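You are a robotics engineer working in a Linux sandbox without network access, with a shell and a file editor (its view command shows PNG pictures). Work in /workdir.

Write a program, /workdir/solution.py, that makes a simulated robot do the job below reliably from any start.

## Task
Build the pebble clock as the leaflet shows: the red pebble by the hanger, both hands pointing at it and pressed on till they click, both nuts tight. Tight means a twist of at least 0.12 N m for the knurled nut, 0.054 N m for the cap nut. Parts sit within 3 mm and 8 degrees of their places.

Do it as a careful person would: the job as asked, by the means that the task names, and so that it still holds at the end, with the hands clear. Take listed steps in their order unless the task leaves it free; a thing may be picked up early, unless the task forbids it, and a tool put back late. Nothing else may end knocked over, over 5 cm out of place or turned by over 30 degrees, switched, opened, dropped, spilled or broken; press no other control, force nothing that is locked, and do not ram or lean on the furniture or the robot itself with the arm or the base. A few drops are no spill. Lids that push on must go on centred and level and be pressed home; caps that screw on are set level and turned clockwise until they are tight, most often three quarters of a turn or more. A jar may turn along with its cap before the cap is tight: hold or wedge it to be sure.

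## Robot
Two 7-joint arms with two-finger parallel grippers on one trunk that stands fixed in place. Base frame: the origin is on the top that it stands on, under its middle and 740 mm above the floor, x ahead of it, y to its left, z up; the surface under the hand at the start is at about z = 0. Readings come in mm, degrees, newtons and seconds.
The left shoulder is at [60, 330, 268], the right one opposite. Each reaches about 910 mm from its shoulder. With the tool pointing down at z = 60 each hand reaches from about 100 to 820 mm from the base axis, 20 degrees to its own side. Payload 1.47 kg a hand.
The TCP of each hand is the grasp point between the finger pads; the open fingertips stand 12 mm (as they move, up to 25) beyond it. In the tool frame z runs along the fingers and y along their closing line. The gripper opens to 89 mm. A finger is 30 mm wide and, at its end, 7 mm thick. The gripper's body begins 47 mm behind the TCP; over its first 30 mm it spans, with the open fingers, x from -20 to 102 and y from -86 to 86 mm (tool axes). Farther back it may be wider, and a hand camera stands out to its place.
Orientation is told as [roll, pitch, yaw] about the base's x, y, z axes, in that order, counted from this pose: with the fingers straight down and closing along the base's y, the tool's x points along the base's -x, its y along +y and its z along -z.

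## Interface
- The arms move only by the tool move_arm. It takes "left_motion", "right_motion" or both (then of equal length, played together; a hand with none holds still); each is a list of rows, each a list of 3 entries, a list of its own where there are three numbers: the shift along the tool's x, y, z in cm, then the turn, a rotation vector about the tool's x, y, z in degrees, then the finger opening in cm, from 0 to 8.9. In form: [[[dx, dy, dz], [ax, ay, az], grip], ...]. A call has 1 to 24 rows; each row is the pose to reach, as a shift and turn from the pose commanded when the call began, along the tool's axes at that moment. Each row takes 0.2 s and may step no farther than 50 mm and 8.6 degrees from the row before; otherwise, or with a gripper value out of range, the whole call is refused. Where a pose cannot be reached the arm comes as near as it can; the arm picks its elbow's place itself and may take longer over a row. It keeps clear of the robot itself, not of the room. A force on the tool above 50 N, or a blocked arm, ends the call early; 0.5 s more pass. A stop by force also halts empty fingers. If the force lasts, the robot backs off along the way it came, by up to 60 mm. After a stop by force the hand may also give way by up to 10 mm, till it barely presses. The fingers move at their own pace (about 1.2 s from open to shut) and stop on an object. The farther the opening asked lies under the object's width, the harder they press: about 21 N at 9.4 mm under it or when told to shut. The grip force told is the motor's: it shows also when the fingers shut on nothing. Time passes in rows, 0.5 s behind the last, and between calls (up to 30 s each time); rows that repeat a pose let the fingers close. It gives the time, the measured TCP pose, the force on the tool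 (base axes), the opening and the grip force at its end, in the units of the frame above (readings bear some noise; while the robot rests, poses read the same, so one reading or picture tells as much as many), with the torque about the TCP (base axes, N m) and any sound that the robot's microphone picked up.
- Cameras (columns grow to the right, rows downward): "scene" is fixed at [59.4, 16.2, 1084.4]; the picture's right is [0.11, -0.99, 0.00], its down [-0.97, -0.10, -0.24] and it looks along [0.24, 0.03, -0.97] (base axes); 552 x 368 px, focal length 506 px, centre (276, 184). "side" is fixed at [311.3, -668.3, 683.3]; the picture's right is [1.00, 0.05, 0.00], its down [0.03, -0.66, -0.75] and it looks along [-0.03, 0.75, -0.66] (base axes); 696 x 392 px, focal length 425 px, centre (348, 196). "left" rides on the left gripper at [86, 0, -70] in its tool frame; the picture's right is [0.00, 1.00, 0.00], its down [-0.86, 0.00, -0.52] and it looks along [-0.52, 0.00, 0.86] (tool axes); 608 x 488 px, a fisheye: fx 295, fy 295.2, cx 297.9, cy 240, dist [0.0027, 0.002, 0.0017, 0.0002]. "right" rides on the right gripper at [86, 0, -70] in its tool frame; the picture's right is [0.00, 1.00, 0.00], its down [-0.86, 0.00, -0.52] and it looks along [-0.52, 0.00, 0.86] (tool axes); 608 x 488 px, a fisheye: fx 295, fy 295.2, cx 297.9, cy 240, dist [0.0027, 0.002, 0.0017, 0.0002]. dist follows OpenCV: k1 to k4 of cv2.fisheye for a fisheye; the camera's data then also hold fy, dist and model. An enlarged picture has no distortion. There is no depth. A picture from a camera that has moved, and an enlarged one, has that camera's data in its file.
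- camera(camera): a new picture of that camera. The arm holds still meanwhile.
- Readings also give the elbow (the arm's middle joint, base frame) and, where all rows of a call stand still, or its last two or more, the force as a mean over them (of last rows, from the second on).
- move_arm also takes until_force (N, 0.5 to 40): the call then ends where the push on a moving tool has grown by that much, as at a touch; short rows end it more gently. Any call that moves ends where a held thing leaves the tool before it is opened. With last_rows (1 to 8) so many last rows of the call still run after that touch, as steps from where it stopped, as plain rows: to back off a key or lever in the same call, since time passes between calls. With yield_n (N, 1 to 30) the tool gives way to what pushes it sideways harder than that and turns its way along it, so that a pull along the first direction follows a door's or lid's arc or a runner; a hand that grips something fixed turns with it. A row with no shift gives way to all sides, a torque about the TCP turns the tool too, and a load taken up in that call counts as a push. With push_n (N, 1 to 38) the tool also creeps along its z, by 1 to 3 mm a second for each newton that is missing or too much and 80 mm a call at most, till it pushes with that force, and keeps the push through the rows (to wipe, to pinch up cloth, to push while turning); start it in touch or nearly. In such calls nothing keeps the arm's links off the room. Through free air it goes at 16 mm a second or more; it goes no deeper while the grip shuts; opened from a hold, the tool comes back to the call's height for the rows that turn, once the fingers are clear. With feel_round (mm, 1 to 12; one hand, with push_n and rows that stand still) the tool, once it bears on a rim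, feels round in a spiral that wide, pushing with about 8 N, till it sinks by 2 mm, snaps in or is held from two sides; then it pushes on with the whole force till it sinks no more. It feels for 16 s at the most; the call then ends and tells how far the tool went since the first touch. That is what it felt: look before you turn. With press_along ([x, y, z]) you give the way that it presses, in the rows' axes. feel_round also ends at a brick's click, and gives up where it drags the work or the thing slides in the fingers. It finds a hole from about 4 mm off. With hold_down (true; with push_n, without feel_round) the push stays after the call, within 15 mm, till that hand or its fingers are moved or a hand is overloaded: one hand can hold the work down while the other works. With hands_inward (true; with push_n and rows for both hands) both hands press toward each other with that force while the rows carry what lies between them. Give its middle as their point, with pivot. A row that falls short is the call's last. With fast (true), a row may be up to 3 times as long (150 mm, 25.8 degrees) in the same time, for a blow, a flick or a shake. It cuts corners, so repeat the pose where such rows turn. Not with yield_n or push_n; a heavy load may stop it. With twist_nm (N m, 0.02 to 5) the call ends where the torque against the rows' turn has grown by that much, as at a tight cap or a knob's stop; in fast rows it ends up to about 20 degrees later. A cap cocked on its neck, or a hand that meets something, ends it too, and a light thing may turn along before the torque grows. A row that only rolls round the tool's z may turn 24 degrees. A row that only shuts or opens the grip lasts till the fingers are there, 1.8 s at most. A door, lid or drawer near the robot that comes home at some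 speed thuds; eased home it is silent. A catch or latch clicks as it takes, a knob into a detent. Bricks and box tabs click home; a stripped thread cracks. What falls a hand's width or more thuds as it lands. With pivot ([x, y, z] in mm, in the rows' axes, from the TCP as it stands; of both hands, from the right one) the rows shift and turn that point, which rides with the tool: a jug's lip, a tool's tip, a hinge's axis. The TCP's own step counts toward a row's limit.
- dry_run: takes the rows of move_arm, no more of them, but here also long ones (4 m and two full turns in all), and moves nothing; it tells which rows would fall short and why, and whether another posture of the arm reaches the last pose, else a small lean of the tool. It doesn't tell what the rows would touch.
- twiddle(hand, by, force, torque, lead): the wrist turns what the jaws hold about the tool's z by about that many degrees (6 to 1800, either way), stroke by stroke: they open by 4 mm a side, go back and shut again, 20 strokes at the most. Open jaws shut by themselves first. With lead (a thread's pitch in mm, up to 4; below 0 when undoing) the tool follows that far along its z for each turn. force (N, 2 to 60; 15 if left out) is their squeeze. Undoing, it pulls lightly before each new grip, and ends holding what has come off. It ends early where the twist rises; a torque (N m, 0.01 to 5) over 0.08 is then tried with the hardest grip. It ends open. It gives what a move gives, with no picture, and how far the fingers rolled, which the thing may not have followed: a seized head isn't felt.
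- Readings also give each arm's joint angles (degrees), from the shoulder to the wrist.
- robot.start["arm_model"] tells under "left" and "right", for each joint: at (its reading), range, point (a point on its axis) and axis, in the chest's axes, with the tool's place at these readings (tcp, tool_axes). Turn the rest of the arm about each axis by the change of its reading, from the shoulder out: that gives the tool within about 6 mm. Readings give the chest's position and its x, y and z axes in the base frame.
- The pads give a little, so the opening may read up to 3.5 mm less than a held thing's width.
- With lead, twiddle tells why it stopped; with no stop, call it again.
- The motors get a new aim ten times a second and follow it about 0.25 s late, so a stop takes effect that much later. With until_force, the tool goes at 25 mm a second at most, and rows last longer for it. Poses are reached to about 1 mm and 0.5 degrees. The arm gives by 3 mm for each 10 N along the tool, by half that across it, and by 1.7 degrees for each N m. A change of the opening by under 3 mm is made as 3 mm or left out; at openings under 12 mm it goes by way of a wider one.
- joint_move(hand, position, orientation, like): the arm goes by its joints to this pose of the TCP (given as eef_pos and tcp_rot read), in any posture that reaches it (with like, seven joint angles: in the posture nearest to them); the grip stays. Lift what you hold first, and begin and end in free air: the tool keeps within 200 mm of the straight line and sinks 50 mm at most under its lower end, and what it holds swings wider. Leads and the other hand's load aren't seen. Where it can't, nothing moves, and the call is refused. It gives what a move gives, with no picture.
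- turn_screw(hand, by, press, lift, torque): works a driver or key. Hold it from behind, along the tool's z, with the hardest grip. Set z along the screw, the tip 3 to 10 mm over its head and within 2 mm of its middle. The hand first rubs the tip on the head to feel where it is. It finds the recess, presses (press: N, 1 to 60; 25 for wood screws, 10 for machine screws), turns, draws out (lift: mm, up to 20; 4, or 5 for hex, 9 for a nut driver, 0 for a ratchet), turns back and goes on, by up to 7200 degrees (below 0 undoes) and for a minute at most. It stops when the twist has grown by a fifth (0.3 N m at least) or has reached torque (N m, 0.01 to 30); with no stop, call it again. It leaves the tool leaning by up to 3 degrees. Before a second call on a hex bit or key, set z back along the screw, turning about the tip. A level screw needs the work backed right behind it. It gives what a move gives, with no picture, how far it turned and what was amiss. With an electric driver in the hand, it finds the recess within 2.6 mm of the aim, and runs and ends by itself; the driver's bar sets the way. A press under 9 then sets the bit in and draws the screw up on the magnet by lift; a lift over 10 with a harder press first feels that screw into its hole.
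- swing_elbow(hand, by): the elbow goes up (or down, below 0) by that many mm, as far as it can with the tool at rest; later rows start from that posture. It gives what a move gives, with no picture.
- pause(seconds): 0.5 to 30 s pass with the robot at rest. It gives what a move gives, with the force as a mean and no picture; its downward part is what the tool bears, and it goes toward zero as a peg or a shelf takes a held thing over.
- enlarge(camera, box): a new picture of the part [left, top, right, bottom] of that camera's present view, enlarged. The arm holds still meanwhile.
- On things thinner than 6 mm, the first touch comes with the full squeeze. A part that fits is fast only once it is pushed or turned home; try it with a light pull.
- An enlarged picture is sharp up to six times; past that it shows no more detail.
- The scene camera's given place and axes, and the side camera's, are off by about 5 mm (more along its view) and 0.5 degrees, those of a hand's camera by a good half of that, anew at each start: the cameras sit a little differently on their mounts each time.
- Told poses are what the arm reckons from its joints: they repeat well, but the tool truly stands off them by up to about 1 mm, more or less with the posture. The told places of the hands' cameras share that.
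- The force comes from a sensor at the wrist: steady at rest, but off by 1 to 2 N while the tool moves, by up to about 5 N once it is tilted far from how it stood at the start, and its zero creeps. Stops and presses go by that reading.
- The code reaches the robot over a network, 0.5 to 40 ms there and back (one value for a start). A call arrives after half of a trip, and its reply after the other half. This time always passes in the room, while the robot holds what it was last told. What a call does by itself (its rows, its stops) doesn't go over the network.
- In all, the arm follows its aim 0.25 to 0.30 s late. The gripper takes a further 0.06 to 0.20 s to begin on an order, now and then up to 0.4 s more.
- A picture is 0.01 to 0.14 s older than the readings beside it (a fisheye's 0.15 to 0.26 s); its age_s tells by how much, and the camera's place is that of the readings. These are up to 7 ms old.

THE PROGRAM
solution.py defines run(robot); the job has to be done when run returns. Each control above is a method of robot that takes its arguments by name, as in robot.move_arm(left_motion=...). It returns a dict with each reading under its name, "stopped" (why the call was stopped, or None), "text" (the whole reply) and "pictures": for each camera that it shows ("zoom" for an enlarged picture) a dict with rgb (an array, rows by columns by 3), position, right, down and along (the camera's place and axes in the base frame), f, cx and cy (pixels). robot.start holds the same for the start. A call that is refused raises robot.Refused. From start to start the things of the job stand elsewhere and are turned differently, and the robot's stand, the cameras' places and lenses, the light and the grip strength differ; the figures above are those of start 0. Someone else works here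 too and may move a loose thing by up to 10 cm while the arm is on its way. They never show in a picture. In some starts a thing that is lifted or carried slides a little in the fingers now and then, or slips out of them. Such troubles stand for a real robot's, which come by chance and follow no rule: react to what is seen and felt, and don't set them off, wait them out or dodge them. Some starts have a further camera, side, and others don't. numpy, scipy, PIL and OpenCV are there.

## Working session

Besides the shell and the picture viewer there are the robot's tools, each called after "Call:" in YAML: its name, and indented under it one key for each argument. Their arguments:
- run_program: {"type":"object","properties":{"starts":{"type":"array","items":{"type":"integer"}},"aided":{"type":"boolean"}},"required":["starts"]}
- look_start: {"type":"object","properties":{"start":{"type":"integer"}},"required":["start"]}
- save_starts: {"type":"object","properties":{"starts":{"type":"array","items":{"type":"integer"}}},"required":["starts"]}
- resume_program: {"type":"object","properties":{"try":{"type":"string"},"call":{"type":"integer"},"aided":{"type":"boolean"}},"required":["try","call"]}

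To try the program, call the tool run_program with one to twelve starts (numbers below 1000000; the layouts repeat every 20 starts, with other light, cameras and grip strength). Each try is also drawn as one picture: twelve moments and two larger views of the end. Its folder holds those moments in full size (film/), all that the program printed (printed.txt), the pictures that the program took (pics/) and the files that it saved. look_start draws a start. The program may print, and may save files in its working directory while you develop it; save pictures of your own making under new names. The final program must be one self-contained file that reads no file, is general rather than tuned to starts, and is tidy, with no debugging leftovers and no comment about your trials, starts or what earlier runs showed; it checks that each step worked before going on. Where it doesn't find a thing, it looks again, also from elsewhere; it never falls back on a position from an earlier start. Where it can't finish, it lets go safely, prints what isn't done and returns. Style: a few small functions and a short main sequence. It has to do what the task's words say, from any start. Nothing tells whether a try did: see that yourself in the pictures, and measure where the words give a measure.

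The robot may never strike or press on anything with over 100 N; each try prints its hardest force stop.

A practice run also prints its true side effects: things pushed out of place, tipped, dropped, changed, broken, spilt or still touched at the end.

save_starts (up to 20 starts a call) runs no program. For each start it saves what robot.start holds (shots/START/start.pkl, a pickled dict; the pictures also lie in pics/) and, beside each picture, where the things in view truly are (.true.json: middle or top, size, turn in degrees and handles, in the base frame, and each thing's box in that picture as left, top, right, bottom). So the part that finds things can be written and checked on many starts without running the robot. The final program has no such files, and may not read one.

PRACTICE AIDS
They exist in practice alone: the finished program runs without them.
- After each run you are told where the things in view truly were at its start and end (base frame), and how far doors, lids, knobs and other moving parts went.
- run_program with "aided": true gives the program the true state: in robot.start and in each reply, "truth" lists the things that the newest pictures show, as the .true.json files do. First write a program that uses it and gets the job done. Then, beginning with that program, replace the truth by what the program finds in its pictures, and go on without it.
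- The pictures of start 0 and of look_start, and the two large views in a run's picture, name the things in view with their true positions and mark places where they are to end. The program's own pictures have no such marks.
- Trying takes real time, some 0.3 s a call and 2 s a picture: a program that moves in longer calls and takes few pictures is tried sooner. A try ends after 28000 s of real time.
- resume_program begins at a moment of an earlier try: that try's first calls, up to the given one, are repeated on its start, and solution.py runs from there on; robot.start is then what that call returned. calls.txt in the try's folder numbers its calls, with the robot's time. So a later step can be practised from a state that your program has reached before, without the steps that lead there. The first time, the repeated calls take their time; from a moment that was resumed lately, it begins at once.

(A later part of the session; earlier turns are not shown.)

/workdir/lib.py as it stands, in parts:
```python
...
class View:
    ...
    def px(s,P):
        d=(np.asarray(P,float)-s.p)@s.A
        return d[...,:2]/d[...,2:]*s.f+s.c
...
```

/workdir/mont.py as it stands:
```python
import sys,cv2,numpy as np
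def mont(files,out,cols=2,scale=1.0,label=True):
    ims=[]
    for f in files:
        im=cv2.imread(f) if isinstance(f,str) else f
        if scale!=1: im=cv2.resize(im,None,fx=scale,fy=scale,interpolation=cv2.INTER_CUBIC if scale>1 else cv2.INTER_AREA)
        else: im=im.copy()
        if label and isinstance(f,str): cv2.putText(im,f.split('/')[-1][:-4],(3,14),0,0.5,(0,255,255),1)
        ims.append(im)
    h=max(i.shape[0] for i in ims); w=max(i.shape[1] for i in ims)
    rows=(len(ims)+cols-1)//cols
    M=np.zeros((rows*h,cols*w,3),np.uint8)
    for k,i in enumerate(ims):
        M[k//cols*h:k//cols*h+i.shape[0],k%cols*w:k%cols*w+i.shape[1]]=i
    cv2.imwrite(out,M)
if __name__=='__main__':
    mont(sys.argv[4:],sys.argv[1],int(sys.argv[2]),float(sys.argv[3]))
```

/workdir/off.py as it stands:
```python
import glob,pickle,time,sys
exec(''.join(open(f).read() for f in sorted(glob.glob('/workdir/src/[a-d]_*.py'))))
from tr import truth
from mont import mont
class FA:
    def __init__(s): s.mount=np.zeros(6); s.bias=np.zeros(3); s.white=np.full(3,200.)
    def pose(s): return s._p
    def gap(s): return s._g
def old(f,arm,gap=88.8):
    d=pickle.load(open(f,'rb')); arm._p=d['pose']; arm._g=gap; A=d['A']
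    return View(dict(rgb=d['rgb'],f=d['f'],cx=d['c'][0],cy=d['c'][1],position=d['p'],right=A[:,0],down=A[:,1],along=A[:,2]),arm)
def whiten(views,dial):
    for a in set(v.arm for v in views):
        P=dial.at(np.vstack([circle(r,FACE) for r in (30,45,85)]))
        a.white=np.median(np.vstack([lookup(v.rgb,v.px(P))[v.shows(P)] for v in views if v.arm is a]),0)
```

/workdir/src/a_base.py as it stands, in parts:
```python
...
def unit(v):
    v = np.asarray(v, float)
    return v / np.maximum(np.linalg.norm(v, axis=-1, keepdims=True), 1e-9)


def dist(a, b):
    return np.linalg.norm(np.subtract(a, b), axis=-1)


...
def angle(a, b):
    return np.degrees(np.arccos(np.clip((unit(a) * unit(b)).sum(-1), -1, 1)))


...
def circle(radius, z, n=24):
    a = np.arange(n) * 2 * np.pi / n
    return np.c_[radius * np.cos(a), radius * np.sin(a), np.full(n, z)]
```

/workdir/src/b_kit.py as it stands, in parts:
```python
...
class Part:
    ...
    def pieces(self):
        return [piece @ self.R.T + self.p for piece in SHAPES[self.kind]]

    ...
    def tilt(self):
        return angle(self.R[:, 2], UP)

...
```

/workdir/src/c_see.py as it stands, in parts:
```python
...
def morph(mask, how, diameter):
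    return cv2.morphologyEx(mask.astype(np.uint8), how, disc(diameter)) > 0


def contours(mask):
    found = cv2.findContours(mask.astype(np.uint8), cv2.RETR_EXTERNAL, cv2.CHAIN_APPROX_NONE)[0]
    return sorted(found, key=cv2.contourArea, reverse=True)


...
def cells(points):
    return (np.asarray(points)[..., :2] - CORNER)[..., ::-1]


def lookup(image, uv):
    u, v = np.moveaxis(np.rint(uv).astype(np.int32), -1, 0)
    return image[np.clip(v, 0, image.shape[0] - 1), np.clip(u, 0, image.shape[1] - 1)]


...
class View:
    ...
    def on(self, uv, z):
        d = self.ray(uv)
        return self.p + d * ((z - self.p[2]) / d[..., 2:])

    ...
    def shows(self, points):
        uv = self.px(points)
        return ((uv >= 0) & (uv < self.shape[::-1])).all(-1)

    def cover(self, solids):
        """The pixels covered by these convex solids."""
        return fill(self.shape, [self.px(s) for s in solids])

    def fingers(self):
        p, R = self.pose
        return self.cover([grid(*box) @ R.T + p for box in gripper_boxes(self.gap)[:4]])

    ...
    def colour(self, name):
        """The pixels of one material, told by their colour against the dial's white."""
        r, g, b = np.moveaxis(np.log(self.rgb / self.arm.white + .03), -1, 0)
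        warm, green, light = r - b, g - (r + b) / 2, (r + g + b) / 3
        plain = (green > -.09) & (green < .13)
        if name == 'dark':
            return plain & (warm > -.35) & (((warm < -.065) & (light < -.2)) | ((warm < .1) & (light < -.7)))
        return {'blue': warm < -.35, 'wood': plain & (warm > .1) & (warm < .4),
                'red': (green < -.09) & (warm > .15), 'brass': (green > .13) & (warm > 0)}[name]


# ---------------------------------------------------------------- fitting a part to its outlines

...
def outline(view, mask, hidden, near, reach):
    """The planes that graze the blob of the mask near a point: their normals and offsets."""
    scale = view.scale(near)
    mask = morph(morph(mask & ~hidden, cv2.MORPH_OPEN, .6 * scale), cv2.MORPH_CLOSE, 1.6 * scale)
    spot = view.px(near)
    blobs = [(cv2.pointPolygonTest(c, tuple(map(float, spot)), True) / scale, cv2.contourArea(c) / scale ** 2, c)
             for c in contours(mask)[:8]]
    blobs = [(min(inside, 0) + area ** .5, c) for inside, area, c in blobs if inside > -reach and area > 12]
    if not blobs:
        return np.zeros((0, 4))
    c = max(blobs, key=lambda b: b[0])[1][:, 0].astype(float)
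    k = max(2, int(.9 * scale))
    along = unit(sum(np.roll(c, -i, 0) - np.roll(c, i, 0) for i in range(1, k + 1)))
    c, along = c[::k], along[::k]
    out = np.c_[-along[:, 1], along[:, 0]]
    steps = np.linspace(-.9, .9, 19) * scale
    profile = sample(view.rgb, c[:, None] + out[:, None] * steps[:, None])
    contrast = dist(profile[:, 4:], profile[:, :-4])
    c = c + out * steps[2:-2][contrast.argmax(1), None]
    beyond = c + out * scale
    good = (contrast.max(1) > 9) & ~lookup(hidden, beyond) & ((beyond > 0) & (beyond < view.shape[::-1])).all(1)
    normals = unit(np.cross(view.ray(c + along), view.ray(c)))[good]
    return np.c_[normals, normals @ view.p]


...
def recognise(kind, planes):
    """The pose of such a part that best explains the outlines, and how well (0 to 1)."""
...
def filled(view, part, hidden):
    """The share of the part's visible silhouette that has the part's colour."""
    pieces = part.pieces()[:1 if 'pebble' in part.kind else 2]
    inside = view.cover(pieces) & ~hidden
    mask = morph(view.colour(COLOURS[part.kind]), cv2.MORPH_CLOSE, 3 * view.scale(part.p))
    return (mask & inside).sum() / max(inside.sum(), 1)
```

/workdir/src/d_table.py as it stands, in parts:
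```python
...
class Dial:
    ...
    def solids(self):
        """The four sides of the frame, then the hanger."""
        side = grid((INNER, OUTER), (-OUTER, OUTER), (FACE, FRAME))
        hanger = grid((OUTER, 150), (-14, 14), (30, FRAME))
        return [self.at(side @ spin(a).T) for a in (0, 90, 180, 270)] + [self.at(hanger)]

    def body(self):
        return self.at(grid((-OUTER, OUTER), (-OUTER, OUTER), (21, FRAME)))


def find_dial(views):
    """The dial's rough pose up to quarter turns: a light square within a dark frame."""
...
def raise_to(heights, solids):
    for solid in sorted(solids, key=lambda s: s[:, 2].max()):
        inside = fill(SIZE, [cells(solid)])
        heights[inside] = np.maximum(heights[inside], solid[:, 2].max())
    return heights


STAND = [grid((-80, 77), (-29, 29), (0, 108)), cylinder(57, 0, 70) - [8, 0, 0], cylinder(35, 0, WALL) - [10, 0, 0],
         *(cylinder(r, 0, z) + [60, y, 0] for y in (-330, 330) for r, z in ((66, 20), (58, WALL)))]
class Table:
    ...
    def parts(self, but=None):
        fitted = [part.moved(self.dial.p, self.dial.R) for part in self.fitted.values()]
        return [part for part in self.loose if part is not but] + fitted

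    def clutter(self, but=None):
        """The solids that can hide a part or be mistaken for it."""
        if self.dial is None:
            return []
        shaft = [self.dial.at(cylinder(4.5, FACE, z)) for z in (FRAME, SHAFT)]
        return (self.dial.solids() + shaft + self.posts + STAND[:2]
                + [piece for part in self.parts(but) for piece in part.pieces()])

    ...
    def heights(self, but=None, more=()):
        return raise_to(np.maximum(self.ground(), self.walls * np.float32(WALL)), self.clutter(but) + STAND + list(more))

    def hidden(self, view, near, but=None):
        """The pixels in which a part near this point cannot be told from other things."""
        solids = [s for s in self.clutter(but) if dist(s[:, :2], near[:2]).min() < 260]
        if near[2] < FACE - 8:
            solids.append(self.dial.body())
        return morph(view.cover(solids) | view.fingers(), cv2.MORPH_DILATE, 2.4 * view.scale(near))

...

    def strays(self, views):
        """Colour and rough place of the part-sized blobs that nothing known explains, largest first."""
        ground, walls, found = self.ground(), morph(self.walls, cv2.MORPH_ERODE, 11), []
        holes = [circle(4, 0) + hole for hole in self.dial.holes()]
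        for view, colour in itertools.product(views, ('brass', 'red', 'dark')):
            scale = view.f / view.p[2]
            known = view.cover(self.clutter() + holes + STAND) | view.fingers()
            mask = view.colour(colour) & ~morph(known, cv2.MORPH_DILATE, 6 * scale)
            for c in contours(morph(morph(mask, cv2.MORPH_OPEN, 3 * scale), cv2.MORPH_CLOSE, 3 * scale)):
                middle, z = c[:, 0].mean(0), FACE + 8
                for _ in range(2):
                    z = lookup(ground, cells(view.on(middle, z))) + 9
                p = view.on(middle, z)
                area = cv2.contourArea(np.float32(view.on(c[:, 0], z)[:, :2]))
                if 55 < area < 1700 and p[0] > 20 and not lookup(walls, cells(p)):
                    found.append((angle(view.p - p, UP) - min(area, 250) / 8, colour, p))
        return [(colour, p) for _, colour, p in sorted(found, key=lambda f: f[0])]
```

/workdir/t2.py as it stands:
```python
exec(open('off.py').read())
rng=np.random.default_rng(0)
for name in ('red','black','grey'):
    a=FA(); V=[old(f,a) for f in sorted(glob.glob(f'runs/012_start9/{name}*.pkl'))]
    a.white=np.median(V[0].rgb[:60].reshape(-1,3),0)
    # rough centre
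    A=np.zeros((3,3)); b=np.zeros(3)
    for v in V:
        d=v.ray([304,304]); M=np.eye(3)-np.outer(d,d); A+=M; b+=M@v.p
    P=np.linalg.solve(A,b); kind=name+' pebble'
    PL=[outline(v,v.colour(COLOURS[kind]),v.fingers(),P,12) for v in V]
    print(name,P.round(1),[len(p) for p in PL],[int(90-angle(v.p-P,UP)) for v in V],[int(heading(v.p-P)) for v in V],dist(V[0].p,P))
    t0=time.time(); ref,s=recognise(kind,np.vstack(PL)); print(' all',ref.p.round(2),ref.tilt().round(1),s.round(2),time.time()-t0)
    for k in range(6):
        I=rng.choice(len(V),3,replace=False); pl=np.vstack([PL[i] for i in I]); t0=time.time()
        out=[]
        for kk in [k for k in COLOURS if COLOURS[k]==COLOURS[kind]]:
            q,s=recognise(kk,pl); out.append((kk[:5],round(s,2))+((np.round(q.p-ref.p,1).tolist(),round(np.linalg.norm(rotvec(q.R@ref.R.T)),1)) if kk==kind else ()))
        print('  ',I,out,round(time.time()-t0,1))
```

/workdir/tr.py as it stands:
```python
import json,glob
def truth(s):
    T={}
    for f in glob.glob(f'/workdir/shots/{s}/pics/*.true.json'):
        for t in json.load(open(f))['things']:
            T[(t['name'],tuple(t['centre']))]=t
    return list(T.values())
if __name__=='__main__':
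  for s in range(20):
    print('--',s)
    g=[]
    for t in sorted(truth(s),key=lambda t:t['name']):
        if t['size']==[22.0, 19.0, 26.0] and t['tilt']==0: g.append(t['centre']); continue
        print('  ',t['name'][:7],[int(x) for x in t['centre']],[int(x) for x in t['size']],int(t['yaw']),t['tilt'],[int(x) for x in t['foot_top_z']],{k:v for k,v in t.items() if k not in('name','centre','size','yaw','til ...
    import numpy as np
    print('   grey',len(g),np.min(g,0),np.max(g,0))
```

```bash
cd /workdir && sed -i 's/np.cross(view.ray(c + along), view.ray(c))/np.cross(view.ray(c), view.ray(c + along))/' src/c_see.py && sed -i 's/round(s,2))+/float(round(s,2)))+/; s/round(np.linalg.norm(rotvec(q.R@ref.R.T)),1))/int(np.linalg.norm(rotvec(q.R@ref.R.T))))/; s/^    print(name,P.round.*$/    print(name)/' t2.py && python3 t2.py
```

```text
red
 all [314.71   2.9   52.1 ] 0.2 0.74 0.35556936264038086
   [14 11 17] [('red p', 0.57, [0.2, -0.0, -0.1], 3), ('minut', 0.21)] 0.2
   [22  1  0] [('red p', 0.84, [-0.0, 0.0, 0.1], 1), ('minut', 0.24)] 0.1
   [13 11 20] [('red p', 0.58, [0.1, -0.1, 0.1], 1), ('minut', 0.22)] 0.2
   [15 12 13] [('red p', 0.64, [0.2, 0.0, 0.1], 0), ('minut', 0.23)] 0.2
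   [17 15  5] [('red p', 0.8, [-0.1, 0.1, 0.0], 1), ('minut', 0.23)] 0.1
   [18 12  0] [('red p', 0.89, [0.0, -0.1, -0.0], 0), ('minut', 0.25)] 0.1
black
 all [315.61   2.28  52.1 ] 0.4 0.66 0.3220794200897217
   [ 3 17  2] [('black', 0.82, [0.1, -0.1, -0.3], 0), ('grey ', 0.4), ('hour ', 0.27)] 0.2
   [ 6 11  1] [('black', 0.85, [0.1, -0.1, 0.1], 1), ('grey ', 0.41), ('hour ', 0.27)] 0.2
   [ 0 22  8] [('black', 0.78, [-0.1, -0.2, 0.0], 3), ('grey ', 0.45), ('hour ', 0.28)] 0.2
   [22 11 14] [('black', 0.47, [0.1, 0.0, 0.0], 4), ('grey ', 0.29), ('hour ', 0.22)] 0.2
   [16  8 10] [('black', 0.83, [0.0, -0.0, -0.1], 1), ('grey ', 0.47), ('hour ', 0.33)] 0.2
   [20  8 15] [('black', 0.74, [-0.0, 0.0, -0.1], 1), ('grey ', 0.4), ('hour ', 0.28)] 0.2
grey
 all [313.67   2.69  52.11] 0.7 0.7 0.21867752075195312
   [17 16 15] [('black', 0.47), ('grey ', 0.91, [0.4, 0.1, -0.2], 1), ('hour ', 0.43)] 0.2
   [ 2 12 16] [('black', 0.43), ('grey ', 0.8, [-0.1, 0.0, 0.0], 2), ('hour ', 0.33)] 0.2
   [7 9 6] [('black', 0.46), ('grey ', 0.85, [0.0, -0.1, 0.0], 2), ('hour ', 0.32)] 0.2
   [21 18  1] [('black', 0.4), ('grey ', 0.81, [-0.2, -0.0, 0.0], 1), ('hour ', 0.35)] 0.2
   [ 5 12 14] [('black', 0.42), ('grey ', 0.79, [0.2, -0.1, -0.0], 2), ('hour ', 0.28)] 0.2
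   [11 12  7] [('black', 0.41), ('grey ', 0.85, [0.1, -0.1, -0.1], 0), ('hour ', 0.34)] 0.3
```

```bash
cd /workdir && python3 - <<'EOF'
import re
s=open('src/c_see.py').read()
old=s[s.index("        if name == 'dark':"):s.index("# ---------------------------------------------------------------- fitting")]
new='''        blue, wood = warm < -.35, plain & (warm > .1) & (warm < .4)
        if name == 'dark':
            blend = morph(blue, cv2.MORPH_DILATE, 7) & morph(wood, cv2.MORPH_DILATE, 7)
            return plain & ~blue & ~blend & (((warm < -.065) & (light < -.2)) | ((warm < .1) & (light < -.7)))
        return {'blue': blue, 'wood': wood, 'white': plain & (abs(warm) < .1) & (light > -.5),
                'red': (green < -.09) & (warm > .15), 'brass': (green > .13) & (warm > 0)}[name]


'''
open('src/c_see.py','w').write(s.replace(old,new))
s=open('src/d_table.py').read()
old=s[s.index("    def strays(self"):]
new='''    def strays(self, views):
        """Colour and rough place of the part-sized blobs that nothing known explains, best seen first."""
        ground, walls, found = self.ground(), morph(self.walls, cv2.MORPH_ERODE, 11), []
        holes = [circle(4, 0) + hole for hole in self.dial.holes()]
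        for view in views:
            scale = view.f / view.p[2]
            known = morph(view.cover(self.clutter() + holes + STAND) | view.fingers(), cv2.MORPH_DILATE, 6 * scale)
            bare = view.colour('wood') | view.colour('blue') | view.cover([self.dial.body()])
            for colour in ('brass', 'red', 'dark'):
                mask = morph(view.colour(colour) & ~known, cv2.MORPH_OPEN, 2.5 * scale)
                for c in contours(morph(mask, cv2.MORPH_CLOSE, 3 * scale)):
                    middle, z = c[:, 0].mean(0), FACE + 8
                    for _ in range(2):
                        z = lookup(ground, cells(view.on(middle, z))) + 9
                    p, rim = view.on(middle, z), c[:, 0] + unit(c[:, 0] - middle) * 5 * scale
                    area = cv2.contourArea(np.float32(view.on(c[:, 0], z)[:, :2]))
                    free = lookup(bare, rim).mean()
                    if 85 < area < 1700 and free > .7 and 20 < p[0] < 620 and not lookup(walls, cells(p)):
                        found.append((angle(view.p - p, UP) - min(area, 250) / 8 - 60 * free, colour, p))
        return [(colour, p) for _, colour, p in sorted(found, key=lambda f: f[0])]
'''
s=s.replace(old,new)
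s=s.replace("return (self.dial.solids() + shaft + self.posts + STAND[:2]\n                + [piece for part in self.parts(but) for piece in part.pieces()])","return self.dial.solids() + shaft + STAND[:2] + [s for part in self.parts(but) for s in part.pieces()]")
s=s.replace("        return raise_to(np.maximum(self.ground(), self.walls * np.float32(WALL)), self.clutter(but) + STAND + list(more))",
"        heights = np.maximum(self.ground(), self.walls * np.float32(WALL))\n        return raise_to(heights, self.clutter(but) + self.posts + STAND + list(more))")
s=s.replace("        if near[2] < FACE - 8:","        solids += [s for s in self.posts if dist(s.mean(0)[:2], near[:2]) > 7]\n        if near[2] < FACE - 8:")
open('src/d_table.py','w').write(s)
EOF
python3 t1.py
cat > t3.py <<'EOF'
exec(open('off.py').read())
a=FA(); V=[old(f,a) for f in sorted(glob.glob(f'runs/013_start14/n*.pkl'))]
a.white=np.median(old('runs/016_start14/c0.pkl',a).rgb[:60].reshape(-1,3),0); print(a.white)
ims=[v.rgb[:,:,::-1].astype(np.uint8).copy() for v in V]
for P in ([290,-208,18],V[0].on([118,135],15)):
    P=np.array(P,float)
    PL=[outline(v,v.colour('brass'),v.fingers(),P,12) for v in V]
    for kk in ('knurled nut','cap nut'):
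        q,s=recognise(kk,np.vstack(PL[:3])); print(P,kk,s,q.p.round(1),q.tilt(),[round(filled(v,q,v.fingers()),2) for v in V])
        if s>.45:
          for v,im in zip(V,ims): cv2.drawContours(im,contours(v.cover(q.pieces())),-1,(0,0,255),1)
for v,im in zip(V,ims): cv2.drawContours(im,contours(v.colour('brass')),-1,(0,255,0),1)
mont(ims,'v/a.png',2,.8)
EOF
python3 t3.py
```

```text
7 [0.03 0.06] 0.3 4 16 [0.6 0.3 0.2 0. ] miss [] extra [('brass', [213.0, -301.0, 17.0])]
0 [ 0.94 -0.46] 0.2 4 16 [0.5 0.3 0.2 0. ] miss [] extra [('brass', [288.0, -252.0, 17.0])]
1 [ 0.85 -0.45] 0.1 4 16 [0.6 0.3 0.3 0. ] miss [] extra [('brass', [238.0, -195.0, 17.0])]
10 [-0.8  -0.62] -0.5 4 15 [0.6 0.3 0.2 0. ] miss [('minute hand', [226.0, -308.0, 13.0])] extra [('brass', [284.0, -266.0, 17.0])]
11 [ 0.42 -0.08] -0.6 4 16 [0.6 0.4 0.2 0. ] miss [] extra [('brass', [271.0, -250.0, 17.0])]
13 [ 0.   -0.13] 0.1 4 16 [0.5 0.3 0.3 0. ] miss [] extra [('brass', [302.0, -281.0, 17.0])]
15 [0.18 0.64] -0.3 4 16 [0.6 0.3 0.3 0. ] miss [] extra [('brass', [285.0, -276.0, 17.0])]
2 [0.39 0.16] 0.2 4 16 [0.6 0.3 0.2 0. ] miss [] extra [('brass', [247.0, -251.0, 17.0])]
3 [ 0.13 -0.1 ] 0.5 4 15 [0.6 0.3 0.2 0. ] miss [('minute hand', [244.0, -332.0, 13.0])] extra [('brass', [278.0, -277.0, 17.0])]
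4 [ 0.07 -0.26] 0.4 4 16 [0.6 0.3 0.3 0. ] miss [] extra [('brass', [278.0, -245.0, 17.0])]
5 [ 0.95 -0.01] -0.2 4 16 [0.6 0.3 0.2 0. ] miss [] extra [('brass', [306.0, -245.0, 17.0])]
6 [-0.04  0.4 ] 0.5 4 16 [0.6 0.3 0.2 0. ] miss [] extra [('brass', [266.0, -274.0, 17.0])]
8 [-0.43  0.12] 0.2 4 16 [0.5 0.3 0.2 0. ] miss [] extra [('brass', [270.0, -257.0, 17.0])]
[196.00647 192.27371 186.4657 ]
[ 290. -208.   18.] knurled nut 0.5141585077090032 [ 290.9 -208.7   17.3] 2.558561283393658 [np.float64(0.79), np.float64(0.94), np.float64(0.94), np.float64(0.91)]
[ 290. -208.   18.] cap nut 0.27505216008165867 [ 290.3 -206.6   17.7] 39.41343601426205 [np.float64(0.8), np.float64(0.99), np.float64(1.0), np.float64(0.95)]
[ 268.14877806 -264.68540869   15.        ] knurled nut 0.35822762158519655 [ 272.2 -267.8   12.1] 77.09044582047257 [np.float64(0.58), np.float64(0.7), np.float64(0.51), np.float64(0.61)]
[ 268.14877806 -264.68540869   15.        ] cap nut 0.4245928077202164 [ 269.1 -264.4   10.8] 5.868480509674938 [np.float64(0.84), np.float64(0.82), np.float64(0.84), np.float64(0.82)]
```

View /workdir/v/a.png

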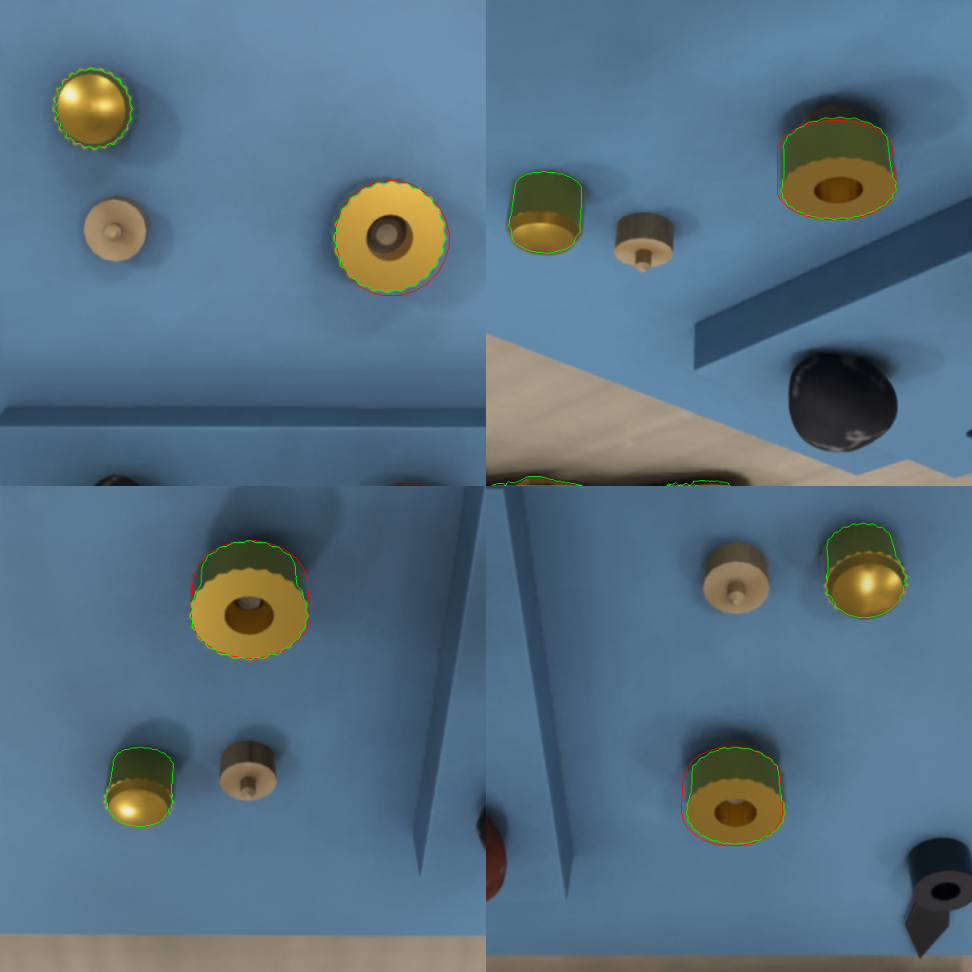

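```bash
cd /workdir && cat > t3.py <<'EOF'
exec(open('off.py').read())
a=FA(); V=[old(f,a) for f in sorted(glob.glob(f'runs/013_start14/n*.pkl'))]
a.white=np.median(old('runs/016_start14/c0.pkl',a).rgb[:60].reshape(-1,3),0)
def fit(P,shape,x0):
    P=np.array(P,float); pl=np.vstack([outline(v,v.colour('brass'),v.fingers(),P,12) for v in V])
    def res(x):
        S=shape(*x[3:])+x[:3]; return (S@pl[:,:3].T).max(0)-pl[:,3]
    r=least_squares(res,np.r_[P,x0],loss='cauchy',f_scale=.3); print(r.x.round(2),np.median(abs(r.fun)))
fit([290,-208,18],lambda r,r2,h:np.vstack([circle(r,h/2,48),circle(r2,-h/2,48)]),[10,10,8])
fit([269,-264.5,12],lambda r,r2,h,h2:np.vstack([circle(r,h/2,48),circle(r2,-h/2,48),circle(6.2,h/2+h2,48)]),[7,7,9,2])
v=V[3]
def col(v,u):
    r,g,b=np.log(v.rgb[u[1],u[0]]/v.arm.white+.03); return np.round([r-b,g-(r+b)/2,(r+g+b)/3],2)
print('hub side',col(v,(560,455)),'top',col(v,(560,480)),'blade',col(v,(545,545)))
v=V[1]; print('rack side',col(v,(400,375)),'shadow nut',col(v,(450,128)),'shadow pebble',col(v,(445,437)),'pebble',col(v,(440,490)),col(v,(440,455)))
ims=[]
for s in (3,10):
    a=FA(); W=[old(f'runs/019_start{s}/r{k}.pkl',a) for k in range(4)]; d0=find_dial(W); whiten(W,d0)
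    P=[t for t in truth(s) if 'minute' in t['name']][0]['centre']
    for v in W:
        if v.shows(np.array(P)):
            u=v.px(P).astype(int); im=v.rgb[:,:,::-1].astype(np.uint8).copy(); im2=im.copy(); im2[v.colour('red')]=(0,255,0); im2[v.colour('dark')]=(255,0,255)
            sl=np.s_[max(u[1]-50,0):u[1]+50,max(u[0]-50,0):u[0]+50]; ims+=[im[sl],im2[sl]]
mont(ims,'v/a.png',6,2.5)
EOF
python3 t3.py
```

```text
[ 290.56 -208.75   17.21    9.86    9.64    8.82] 0.24157621810292085
[ 268.57 -264.3    11.67    6.7     6.55   10.09    1.62] 0.2743437902971806
hub side [-0.6   0.03 -1.92] top [-0.59  0.04 -1.89] blade [-0.04 -0.03 -1.44]
rack side [-0.73  0.06 -1.  ] shadow nut [-0.43  0.04 -1.56] shadow pebble [-0.57  0.03 -1.2 ] pebble [-0.12 -0.03 -1.82] [-0.47 -0.   -2.34]
```

View /workdir/v/a.png

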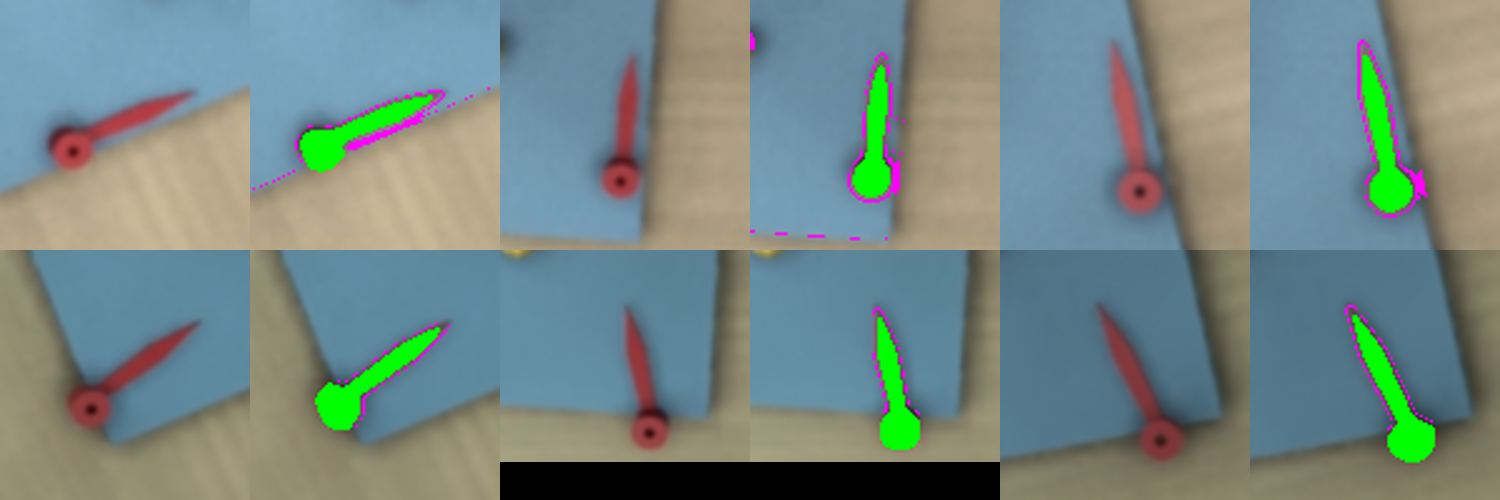

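```bash
cd /workdir && cat e15.py | cut -c1-220; cut -c1-260 runs/016_start14/log.txt | head -60; echo; cut -c1-330 runs/017_start14/log.txt | head -30; for d in runs/01[01]_*; do echo $d; grep -i -m8 -E "push|feel|lower|ins" $d/log.txt | cut -c1-300; done
```

```text
def main(robot):
    b=Bot(robot); L,R=b.L,b.R
    C=np.array([329,15,34.]); dyaw=98
    L.mount=np.array([-2.119125684245655, -1.2217544468309658, -2.253245935472677, -0.06463231801761404, 0.27246004995729056, -0.5013829696261953])
    L.jump([300,400,250],tool(-90))
    D=calibrate(R,C)
    L.jump([D[0],D[1]+190,125],tool(-90,-40))
    keep('a',L.look([D[0],D[1],50],30)); print(tr(b,D[:3],50))
    R.jump([D[0],D[1],110],tool(-100)); R.still(3,grip=25); R.exact([D[0],D[1],55+24.7]); R.still(1,grip=4); print(R.st())
    for i in range(4):
        R.rows([([0,0,0],[0,0,-2]),([0,0,0],[0,0,-4]),([0,0,0],[0,0,-4])]); print(R.st())
    R.still(1,grip=25); R.by([0,0,40]); keep('b',L.look([D[0],D[1],50],30)); print(tr(b,D[:3],50),named(b.last['truth'],'clock dial'))
    P=np.array([268.64,-264.0,8])
    R.jump(P+[0,0,110],tool(-90)); R.still(3,grip=27); R.exact([P[0],P[1],60]); R.exact([P[0],P[1],9.5+24.7]); R.still(1,grip=4); print(R.st())
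    R.by([0,0,20]); R.go([P[0],P[1],110]); R.exact([D[0],D[1],69+26]); print(R.st())
    keep('c',L.look([D[0],D[1],66],25)); keep('d',R.look([D[0],D[1],70],25))
    R.by([0,0,-10],until_force=3,step=5); print('down',R.st())
    keep('e',L.look([D[0],D[1],66],25))
    R.still(5,push_n=4,feel_round=2); print('feel',R.st())
    keep('f',L.look([D[0],D[1],66],25))
    for i in range(4):
        r=b.call('twiddle',hand='right',by=1800,force=15,torque=0.075,lead=0.7); print(R.st(),r['clock'])
        keep('g%d'%i,L.look([D[0],D[1],62],25)); print(tr(b,D[:3],50))
        if r['stopped']: break
    print(D.tolist(),R.mount.tolist())
cal right [-2.04, 2.34, 3.78, 0.11, 0.2, -0.35, 329.65, 15.04, 33.13, 8.81] [[-0.11, 0.07], [0.08, -0.04], [-0.01, 0.07], [0.03, 0.03], [-0.1, -0.0]]
[241.2, -175.2, 35.1] [0.0, 0.1, -91.0] F[0.4, -0.7, 0.6] M[0.12, 0.06, 0.0] g14.9/27.7  []
[329.9, 14.8, 95.3] [-0.1, -0.2, -82.2] F[-0.2, -0.5, -0.2] M[0.09, -0.04, 0.0] g14.9/27.8  []
down [330.3, 15.2, 79.3] [-0.1, -0.2, -82.2] F[0.4, 0.1, 0.6] M[0.03, 0.06, 0.0] g14.9/27.7  ['stopped in row 5 (right hand): the force on the tool changed by as much as was asked; the commanded pose now l']
push [330.4, 15.6, 79.3] [0.0, 0.1, -82.1] F[-1.7, -1.4, 8.0] M[-0.02, 0.12, 0.01] g14.9/27.9  []
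[('knur', [329.0, 16.0, 38.0], 90.0, 0, [34.0, 42.0]), ('hour', [331.0, 31.0, 48.0], -10.0, 6, [41.0, 55.0])]
[329.8, 15.3, 95.5] [-0.1, -0.1, -82.2] F[0.3, -0.4, -0.2] M[0.07, 0.05, 0.01] g7.9/0.0  []
touch [330.5, 15.6, 78.1] [-0.1, -0.1, -82.2] F[0.6, -0.4, 1.0] M[0.04, 0.1, 0.0] g7.9/0.0  ['stopped in row 5 (right hand): the force on the tool changed by as much as was asked; the commanded pose now l']
push 10 [330.5, 15.9, 77.8] [0.0, 0.0, -82.2] F[-0.7, -3.2, 10.1] M[-0.01, 0.11, 0.01] g7.9/0.0  []
push 15 [330.6, 15.9, 76.7] [-0.1, 0.0, -82.2] F[-1.5, -4.5, 14.2] M[-0.09, 0.2, 0.03] g8.2/0.5  ['heard: snap']
push 20 [330.8, 16.0, 76.6] [-0.1, 0.0, -82.1] F[-4.0, -7.3, 21.3] M[-0.16, 0.29, 0.04] g8.9/2.2  []
push 25 [331.1, 16.4, 76.6] [-0.2, -0.1, -82.1] F[-4.8, -8.1, 23.8] M[-0.19, 0.33, 0.05] g8.9/2.3  []
push 30 [331.4, 16.6, 76.6] [-0.2, 0.0, -82.1] F[-6.0, -8.9, 29.4] M[-0.21, 0.4, 0.06] g8.9/2.3  []
[('knur', [329.0, 16.0, 38.0], 90.0, 0, [34.0, 42.0]), ('hour', [331.0, 31.0, 48.0], -9.0, 0, [43.0, 52.0])]
[265.2, -406.7, 26.1] [-0.1, -0.1, -83.0] F[0.2, -0.2, 0.0] M[0.04, 0.02, 0.0] g14.9/27.1  []
[330.0, 15.8, 95.0] [-0.1, 0.1, 98.1] F[0.0, -0.1, -0.1] M[0.03, 0.0, 0.01] g14.9/27.5  []
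down [330.0, 15.8, 91.9] [-0.1, 0.1, 98.1] F[0.0, -0.7, 0.1] M[0.1, 0.06, 0.01] g14.9/27.3  ['stopped in row 3 (right hand): the force on the tool changed by as much as was asked; the commanded pose now l']
push [330.0, 16.0, 91.8] [-0.2, 0.0, 98.2] F[-2.1, -2.4, 8.0] M[0.06, 0.11, 0.01] g14.9/27.3  []
[('knur', [329.0, 16.0, 38.0], 90.0, 0, [34.0, 42.0]), ('hour', [331.0, 31.0, 48.0], -9.0, 0, [43.0, 52.0]), ('minu', [329.0, 39.0, 58.0], 2.0, 21, [43.0, 74.0])]
[329.7, 14.8, 94.4] [-0.1, 0.1, 98.1] F[0.0, 0.0, 0.0] M[0.01, 0.0, 0.01] g7.9/0.1  []
touch [330.1, 15.3, 87.6] [-0.1, 0.1, 98.1] F[0.6, -0.3, 1.2] M[0.07, 0.08, 0.01] g7.9/0.1  ['stopped in row 3 (right hand): the force on the tool changed by as much as was asked; the commanded pose now l']
push 10 [330.4, 15.4, 87.3] [-0.2, -0.1, 98.1] F[-1.8, -2.3, 10.4] M[0.01, 0.14, 0.01] g7.9/0.2  []
push 15 [330.6, 15.5, 87.1] [-0.2, 0.0, 98.2] F[-3.2, -4.1, 14.7] M[-0.05, 0.19, 0.02] g8.2/1.3  []
push 20 [330.2, 15.3, 86.5] [0.0, 0.1, 98.2] F[-5.3, -7.7, 20.2] M[-0.16, 0.28, 0.04] g8.9/1.6  ['heard: snap']
push 25 [330.6, 15.7, 86.5] [-0.3, 0.0, 98.1] F[-5.1, -8.7, 24.9] M[-0.14, 0.31, 0.07] g8.9/2.5  []
push 30 [330.8, 16.0, 86.3] [-0.2, 0.1, 98.1] F[-6.5, -10.6, 29.4] M[-0.23, 0.4, 0.09] g8.9/2.9  []
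[('knur', [329.0, 16.0, 38.0], 90.0, 0, [34.0, 42.0]), ('hour', [331.0, 31.0, 48.0], -9.0, 0, [43.0, 52.0]), ('minu', [333.0, 39.0, 57.0], -11.0, 0, [53.0, 62.0])]
[329.6450886574836, 15.039704314910773, 33.13153766463109, 8.805367457843708] [-2.036128840226226, 2.3430117774062835, 3.7772079779669854, 0.11288093684920679, 0.20226599299749642, -0.34853151207343214]
real 63.35670471191406

cal right [-1.69, 2.32, 3.64, 0.08, 0.06, -0.23, 329.69, 15.25, 33.37, 8.61] [[-0.03, -0.03], [0.07, -0.06], [-0.13, 0.02], [0.03, 0.07], [-0.15, 0.09]]
[('knur', [329.0, 16.0, 38.0], 90.0, 0, [34.0, 42.0]), ('hour', [331.0, 31.0, 48.0], -9.0, 0, [43.0, 52.0]), ('minu', [340.0, 37.0, 57.0], -29.0, 0, [53.0, 62.0])]
[328.8, 15.4, 79.3] [-0.1, 0.3, -99.9] F[-2.5, 0.0, 1.4] M[0.04, 0.05, 0.01] g13.9/25.7  []
[328.9, 15.2, 79.5] [-0.2, -0.1, -96.1] F[-3.0, -0.3, 0.7] M[0.19, -0.02, -0.11] g13.9/25.7  []
[328.9, 14.9, 79.4] [-0.1, 0.0, -92.4] F[-2.8, -0.3, 0.5] M[0.09, -0.01, -0.21] g13.9/26.2  []
[329.0, 14.7, 79.5] [-0.3, 0.1, -88.8] F[-3.9, -2.7, 2.2] M[0.12, -0.03, -0.25] g14.5/26.9  []
[329.2, 14.5, 79.5] [-0.3, 0.0, -84.6] F[-4.4, -2.8, 4.2] M[0.08, 0.07, -0.23] g14.9/27.1  []
[('knur', [329.0, 16.0, 38.0], 90.0, 0, [34.0, 42.0]), ('hour', [331.0, 31.0, 48.0], -9.0, 0, [43.0, 52.0]), ('minu', [340.0, 37.0, 57.0], -29.0, 0, [53.0, 62.0])] {'name': 'clock dial', 'centre': [327.0, 30.0, 33.0], 'size': [240.0, 269.0, 66.0], 'yaw': 8.0, 'tilt': 0, 'foot_top_z': [0.0, 67.0]}
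[271.2, -262.8, 38.7] [0.7, 0.1, -90.3] F[7.1, -4.8, 32.8] M[0.0, -0.59, -0.07] g13.9/28.2  []
[329.3, 14.6, 94.9] [-2.1, -0.4, -90.6] F[-0.4, -0.6, -0.7] M[0.09, -0.05, -0.01] g13.9/27.1  []
down [329.4, 14.9, 91.1] [-1.9, -0.4, -90.5] F[-0.3, -0.3, -0.2] M[0.04, -0.08, 0.0] g13.9/27.5  ['stopped in row 2 (right hand): the force on the tool changed by as much as was asked; the commanded pose now l']
feel [328.9, 13.3, 91.1] [-1.6, 0.0, -90.5] F[-1.1, -2.6, 1.1] M[0.06, -0.04, 0.01] g13.9/27.6  ['the right tool went since the first touch: [-0.6, -1.3, -0.1]', 'stopped in row 5 (right hand): it sank and bears again, or is held from two sides; the commanded pose is now t']
[328.5, 15.0, 89.0] [1.1, 0.2, 79.5] F[0.3, -0.1, -0.3] M[0.03, 0.04, -0.01] g22.4/0.0  ['fingers rolled: 1090.0', 'strokes: 7'] 506.7
[('knur', [328.0, 15.0, 38.0], 90.0, 0, [34.0, 42.0]), ('hour', [330.0, 30.0, 48.0], -9.0, 0, [43.0, 52.0]), ('minu', [339.0, 35.0, 57.0], -29.0, 0, [53.0, 62.0])]
[328.1, 14.8, 86.4] [0.1, 0.2, 79.3] F[0.3, -0.1, -0.1] M[0.03, 0.04, -0.01] g22.1/0.3  ['fingers rolled: 900.0', 'strokes: 6'] 566.3
[('knur', [328.0, 15.0, 38.0], 90.0, 0, [34.0, 42.0]), ('hour', [330.0, 30.0, 48.0], -9.0, 0, [43.0, 52.0]), ('minu', [339.0, 35.0, 57.0], -29.0, 0, [53.0, 62.0])]
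[328.6, 14.5, 86.3] [0.3, -0.5, 140.5] F[0.2, 0.0, 0.2] M[0.01, 0.03, -0.01] g22.1/0.1  ['fingers rolled: 140.0', 'strokes: 3', 'stopped: the twist at the wrist rose to the torque asked for'] 590.5
[('knur', [328.0, 15.0, 38.0], 90.0, 0, [34.0, 42.0]), ('hour', [330.0, 30.0, 48.0], -9.0, 0, [43.0, 52.0]), ('minu', [339.0, 35.0, 57.0], -29.0, 0, [53.0, 62.0])]
[329.6901206262446, 15.249255918005607, 33.370240413766446, 8.610032302244498] [-1.693670269120214, 2.31605932961244, 3.6388368175802674, 0.08320600957276321, 0.06454434838647136, -0.22806154762879313]
real 138.53496313095093
runs/010_start9
push [325.9, -29.9, 61.5] [0.2, 0.1, 178.7] F[-0.3, -3.7, 9.3] M[-0.16, 0.01, 0.01] g24.3/28.4  []
push [385.7, 3.4, 61.5] [-0.3, -0.3, -120.8] F[-1.0, -3.5, 10.6] M[-0.08, -0.02, -0.01] g25.8/28.3  []
feel [265.6, 3.8, 61.4] [0.8, -0.3, -60.9] F[0.1, -0.6, 1.4] M[-0.02, -0.03, 0.01] g24.3/27.6  ['the right tool went since the first touch: [-4.1, -1.0, -10.0]', 'stopped in row 5 (right hand): it sank and bears again, or is held from two sides; the commanded pose is now t']
feel [270.5, 71.4, 62.0] [-0.5, 0.2, -120.4] F[0.6, -1.0, 1.2] M[-0.02, -0.04, 0.0] g22.4/27.5  ['the right tool went since the first touch: [1.3, -1.3, 0.0]', 'stopped in row 5 (right hand): it sank and bears again, or is held from two sides; the commanded pose is now t']
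runs/011_start12
push [293.8, 40.0, 69.4] [-0.2, 0.2, 0.8] F[-2.6, -7.3, 12.5] M[-0.15, 0.09, 0.01] g6.1/26.9  []
push [294.4, 39.9, 66.6] [-0.1, 0.1, 0.7] F[-4.9, -13.1, 24.6] M[-0.21, 0.13, 0.02] g6.1/26.6  []
push [292.8, 40.2, 79.5] [0.1, -0.1, 0.8] F[-3.7, -5.9, 12.2] M[-0.11, 0.05, 0.01] g14.8/27.8  []
push [295.1, 39.9, 66.8] [0.1, -0.2, 0.7] F[-4.4, -12.0, 26.5] M[-0.22, 0.16, 0.03] g14.8/27.1  ['heard: snap']
```

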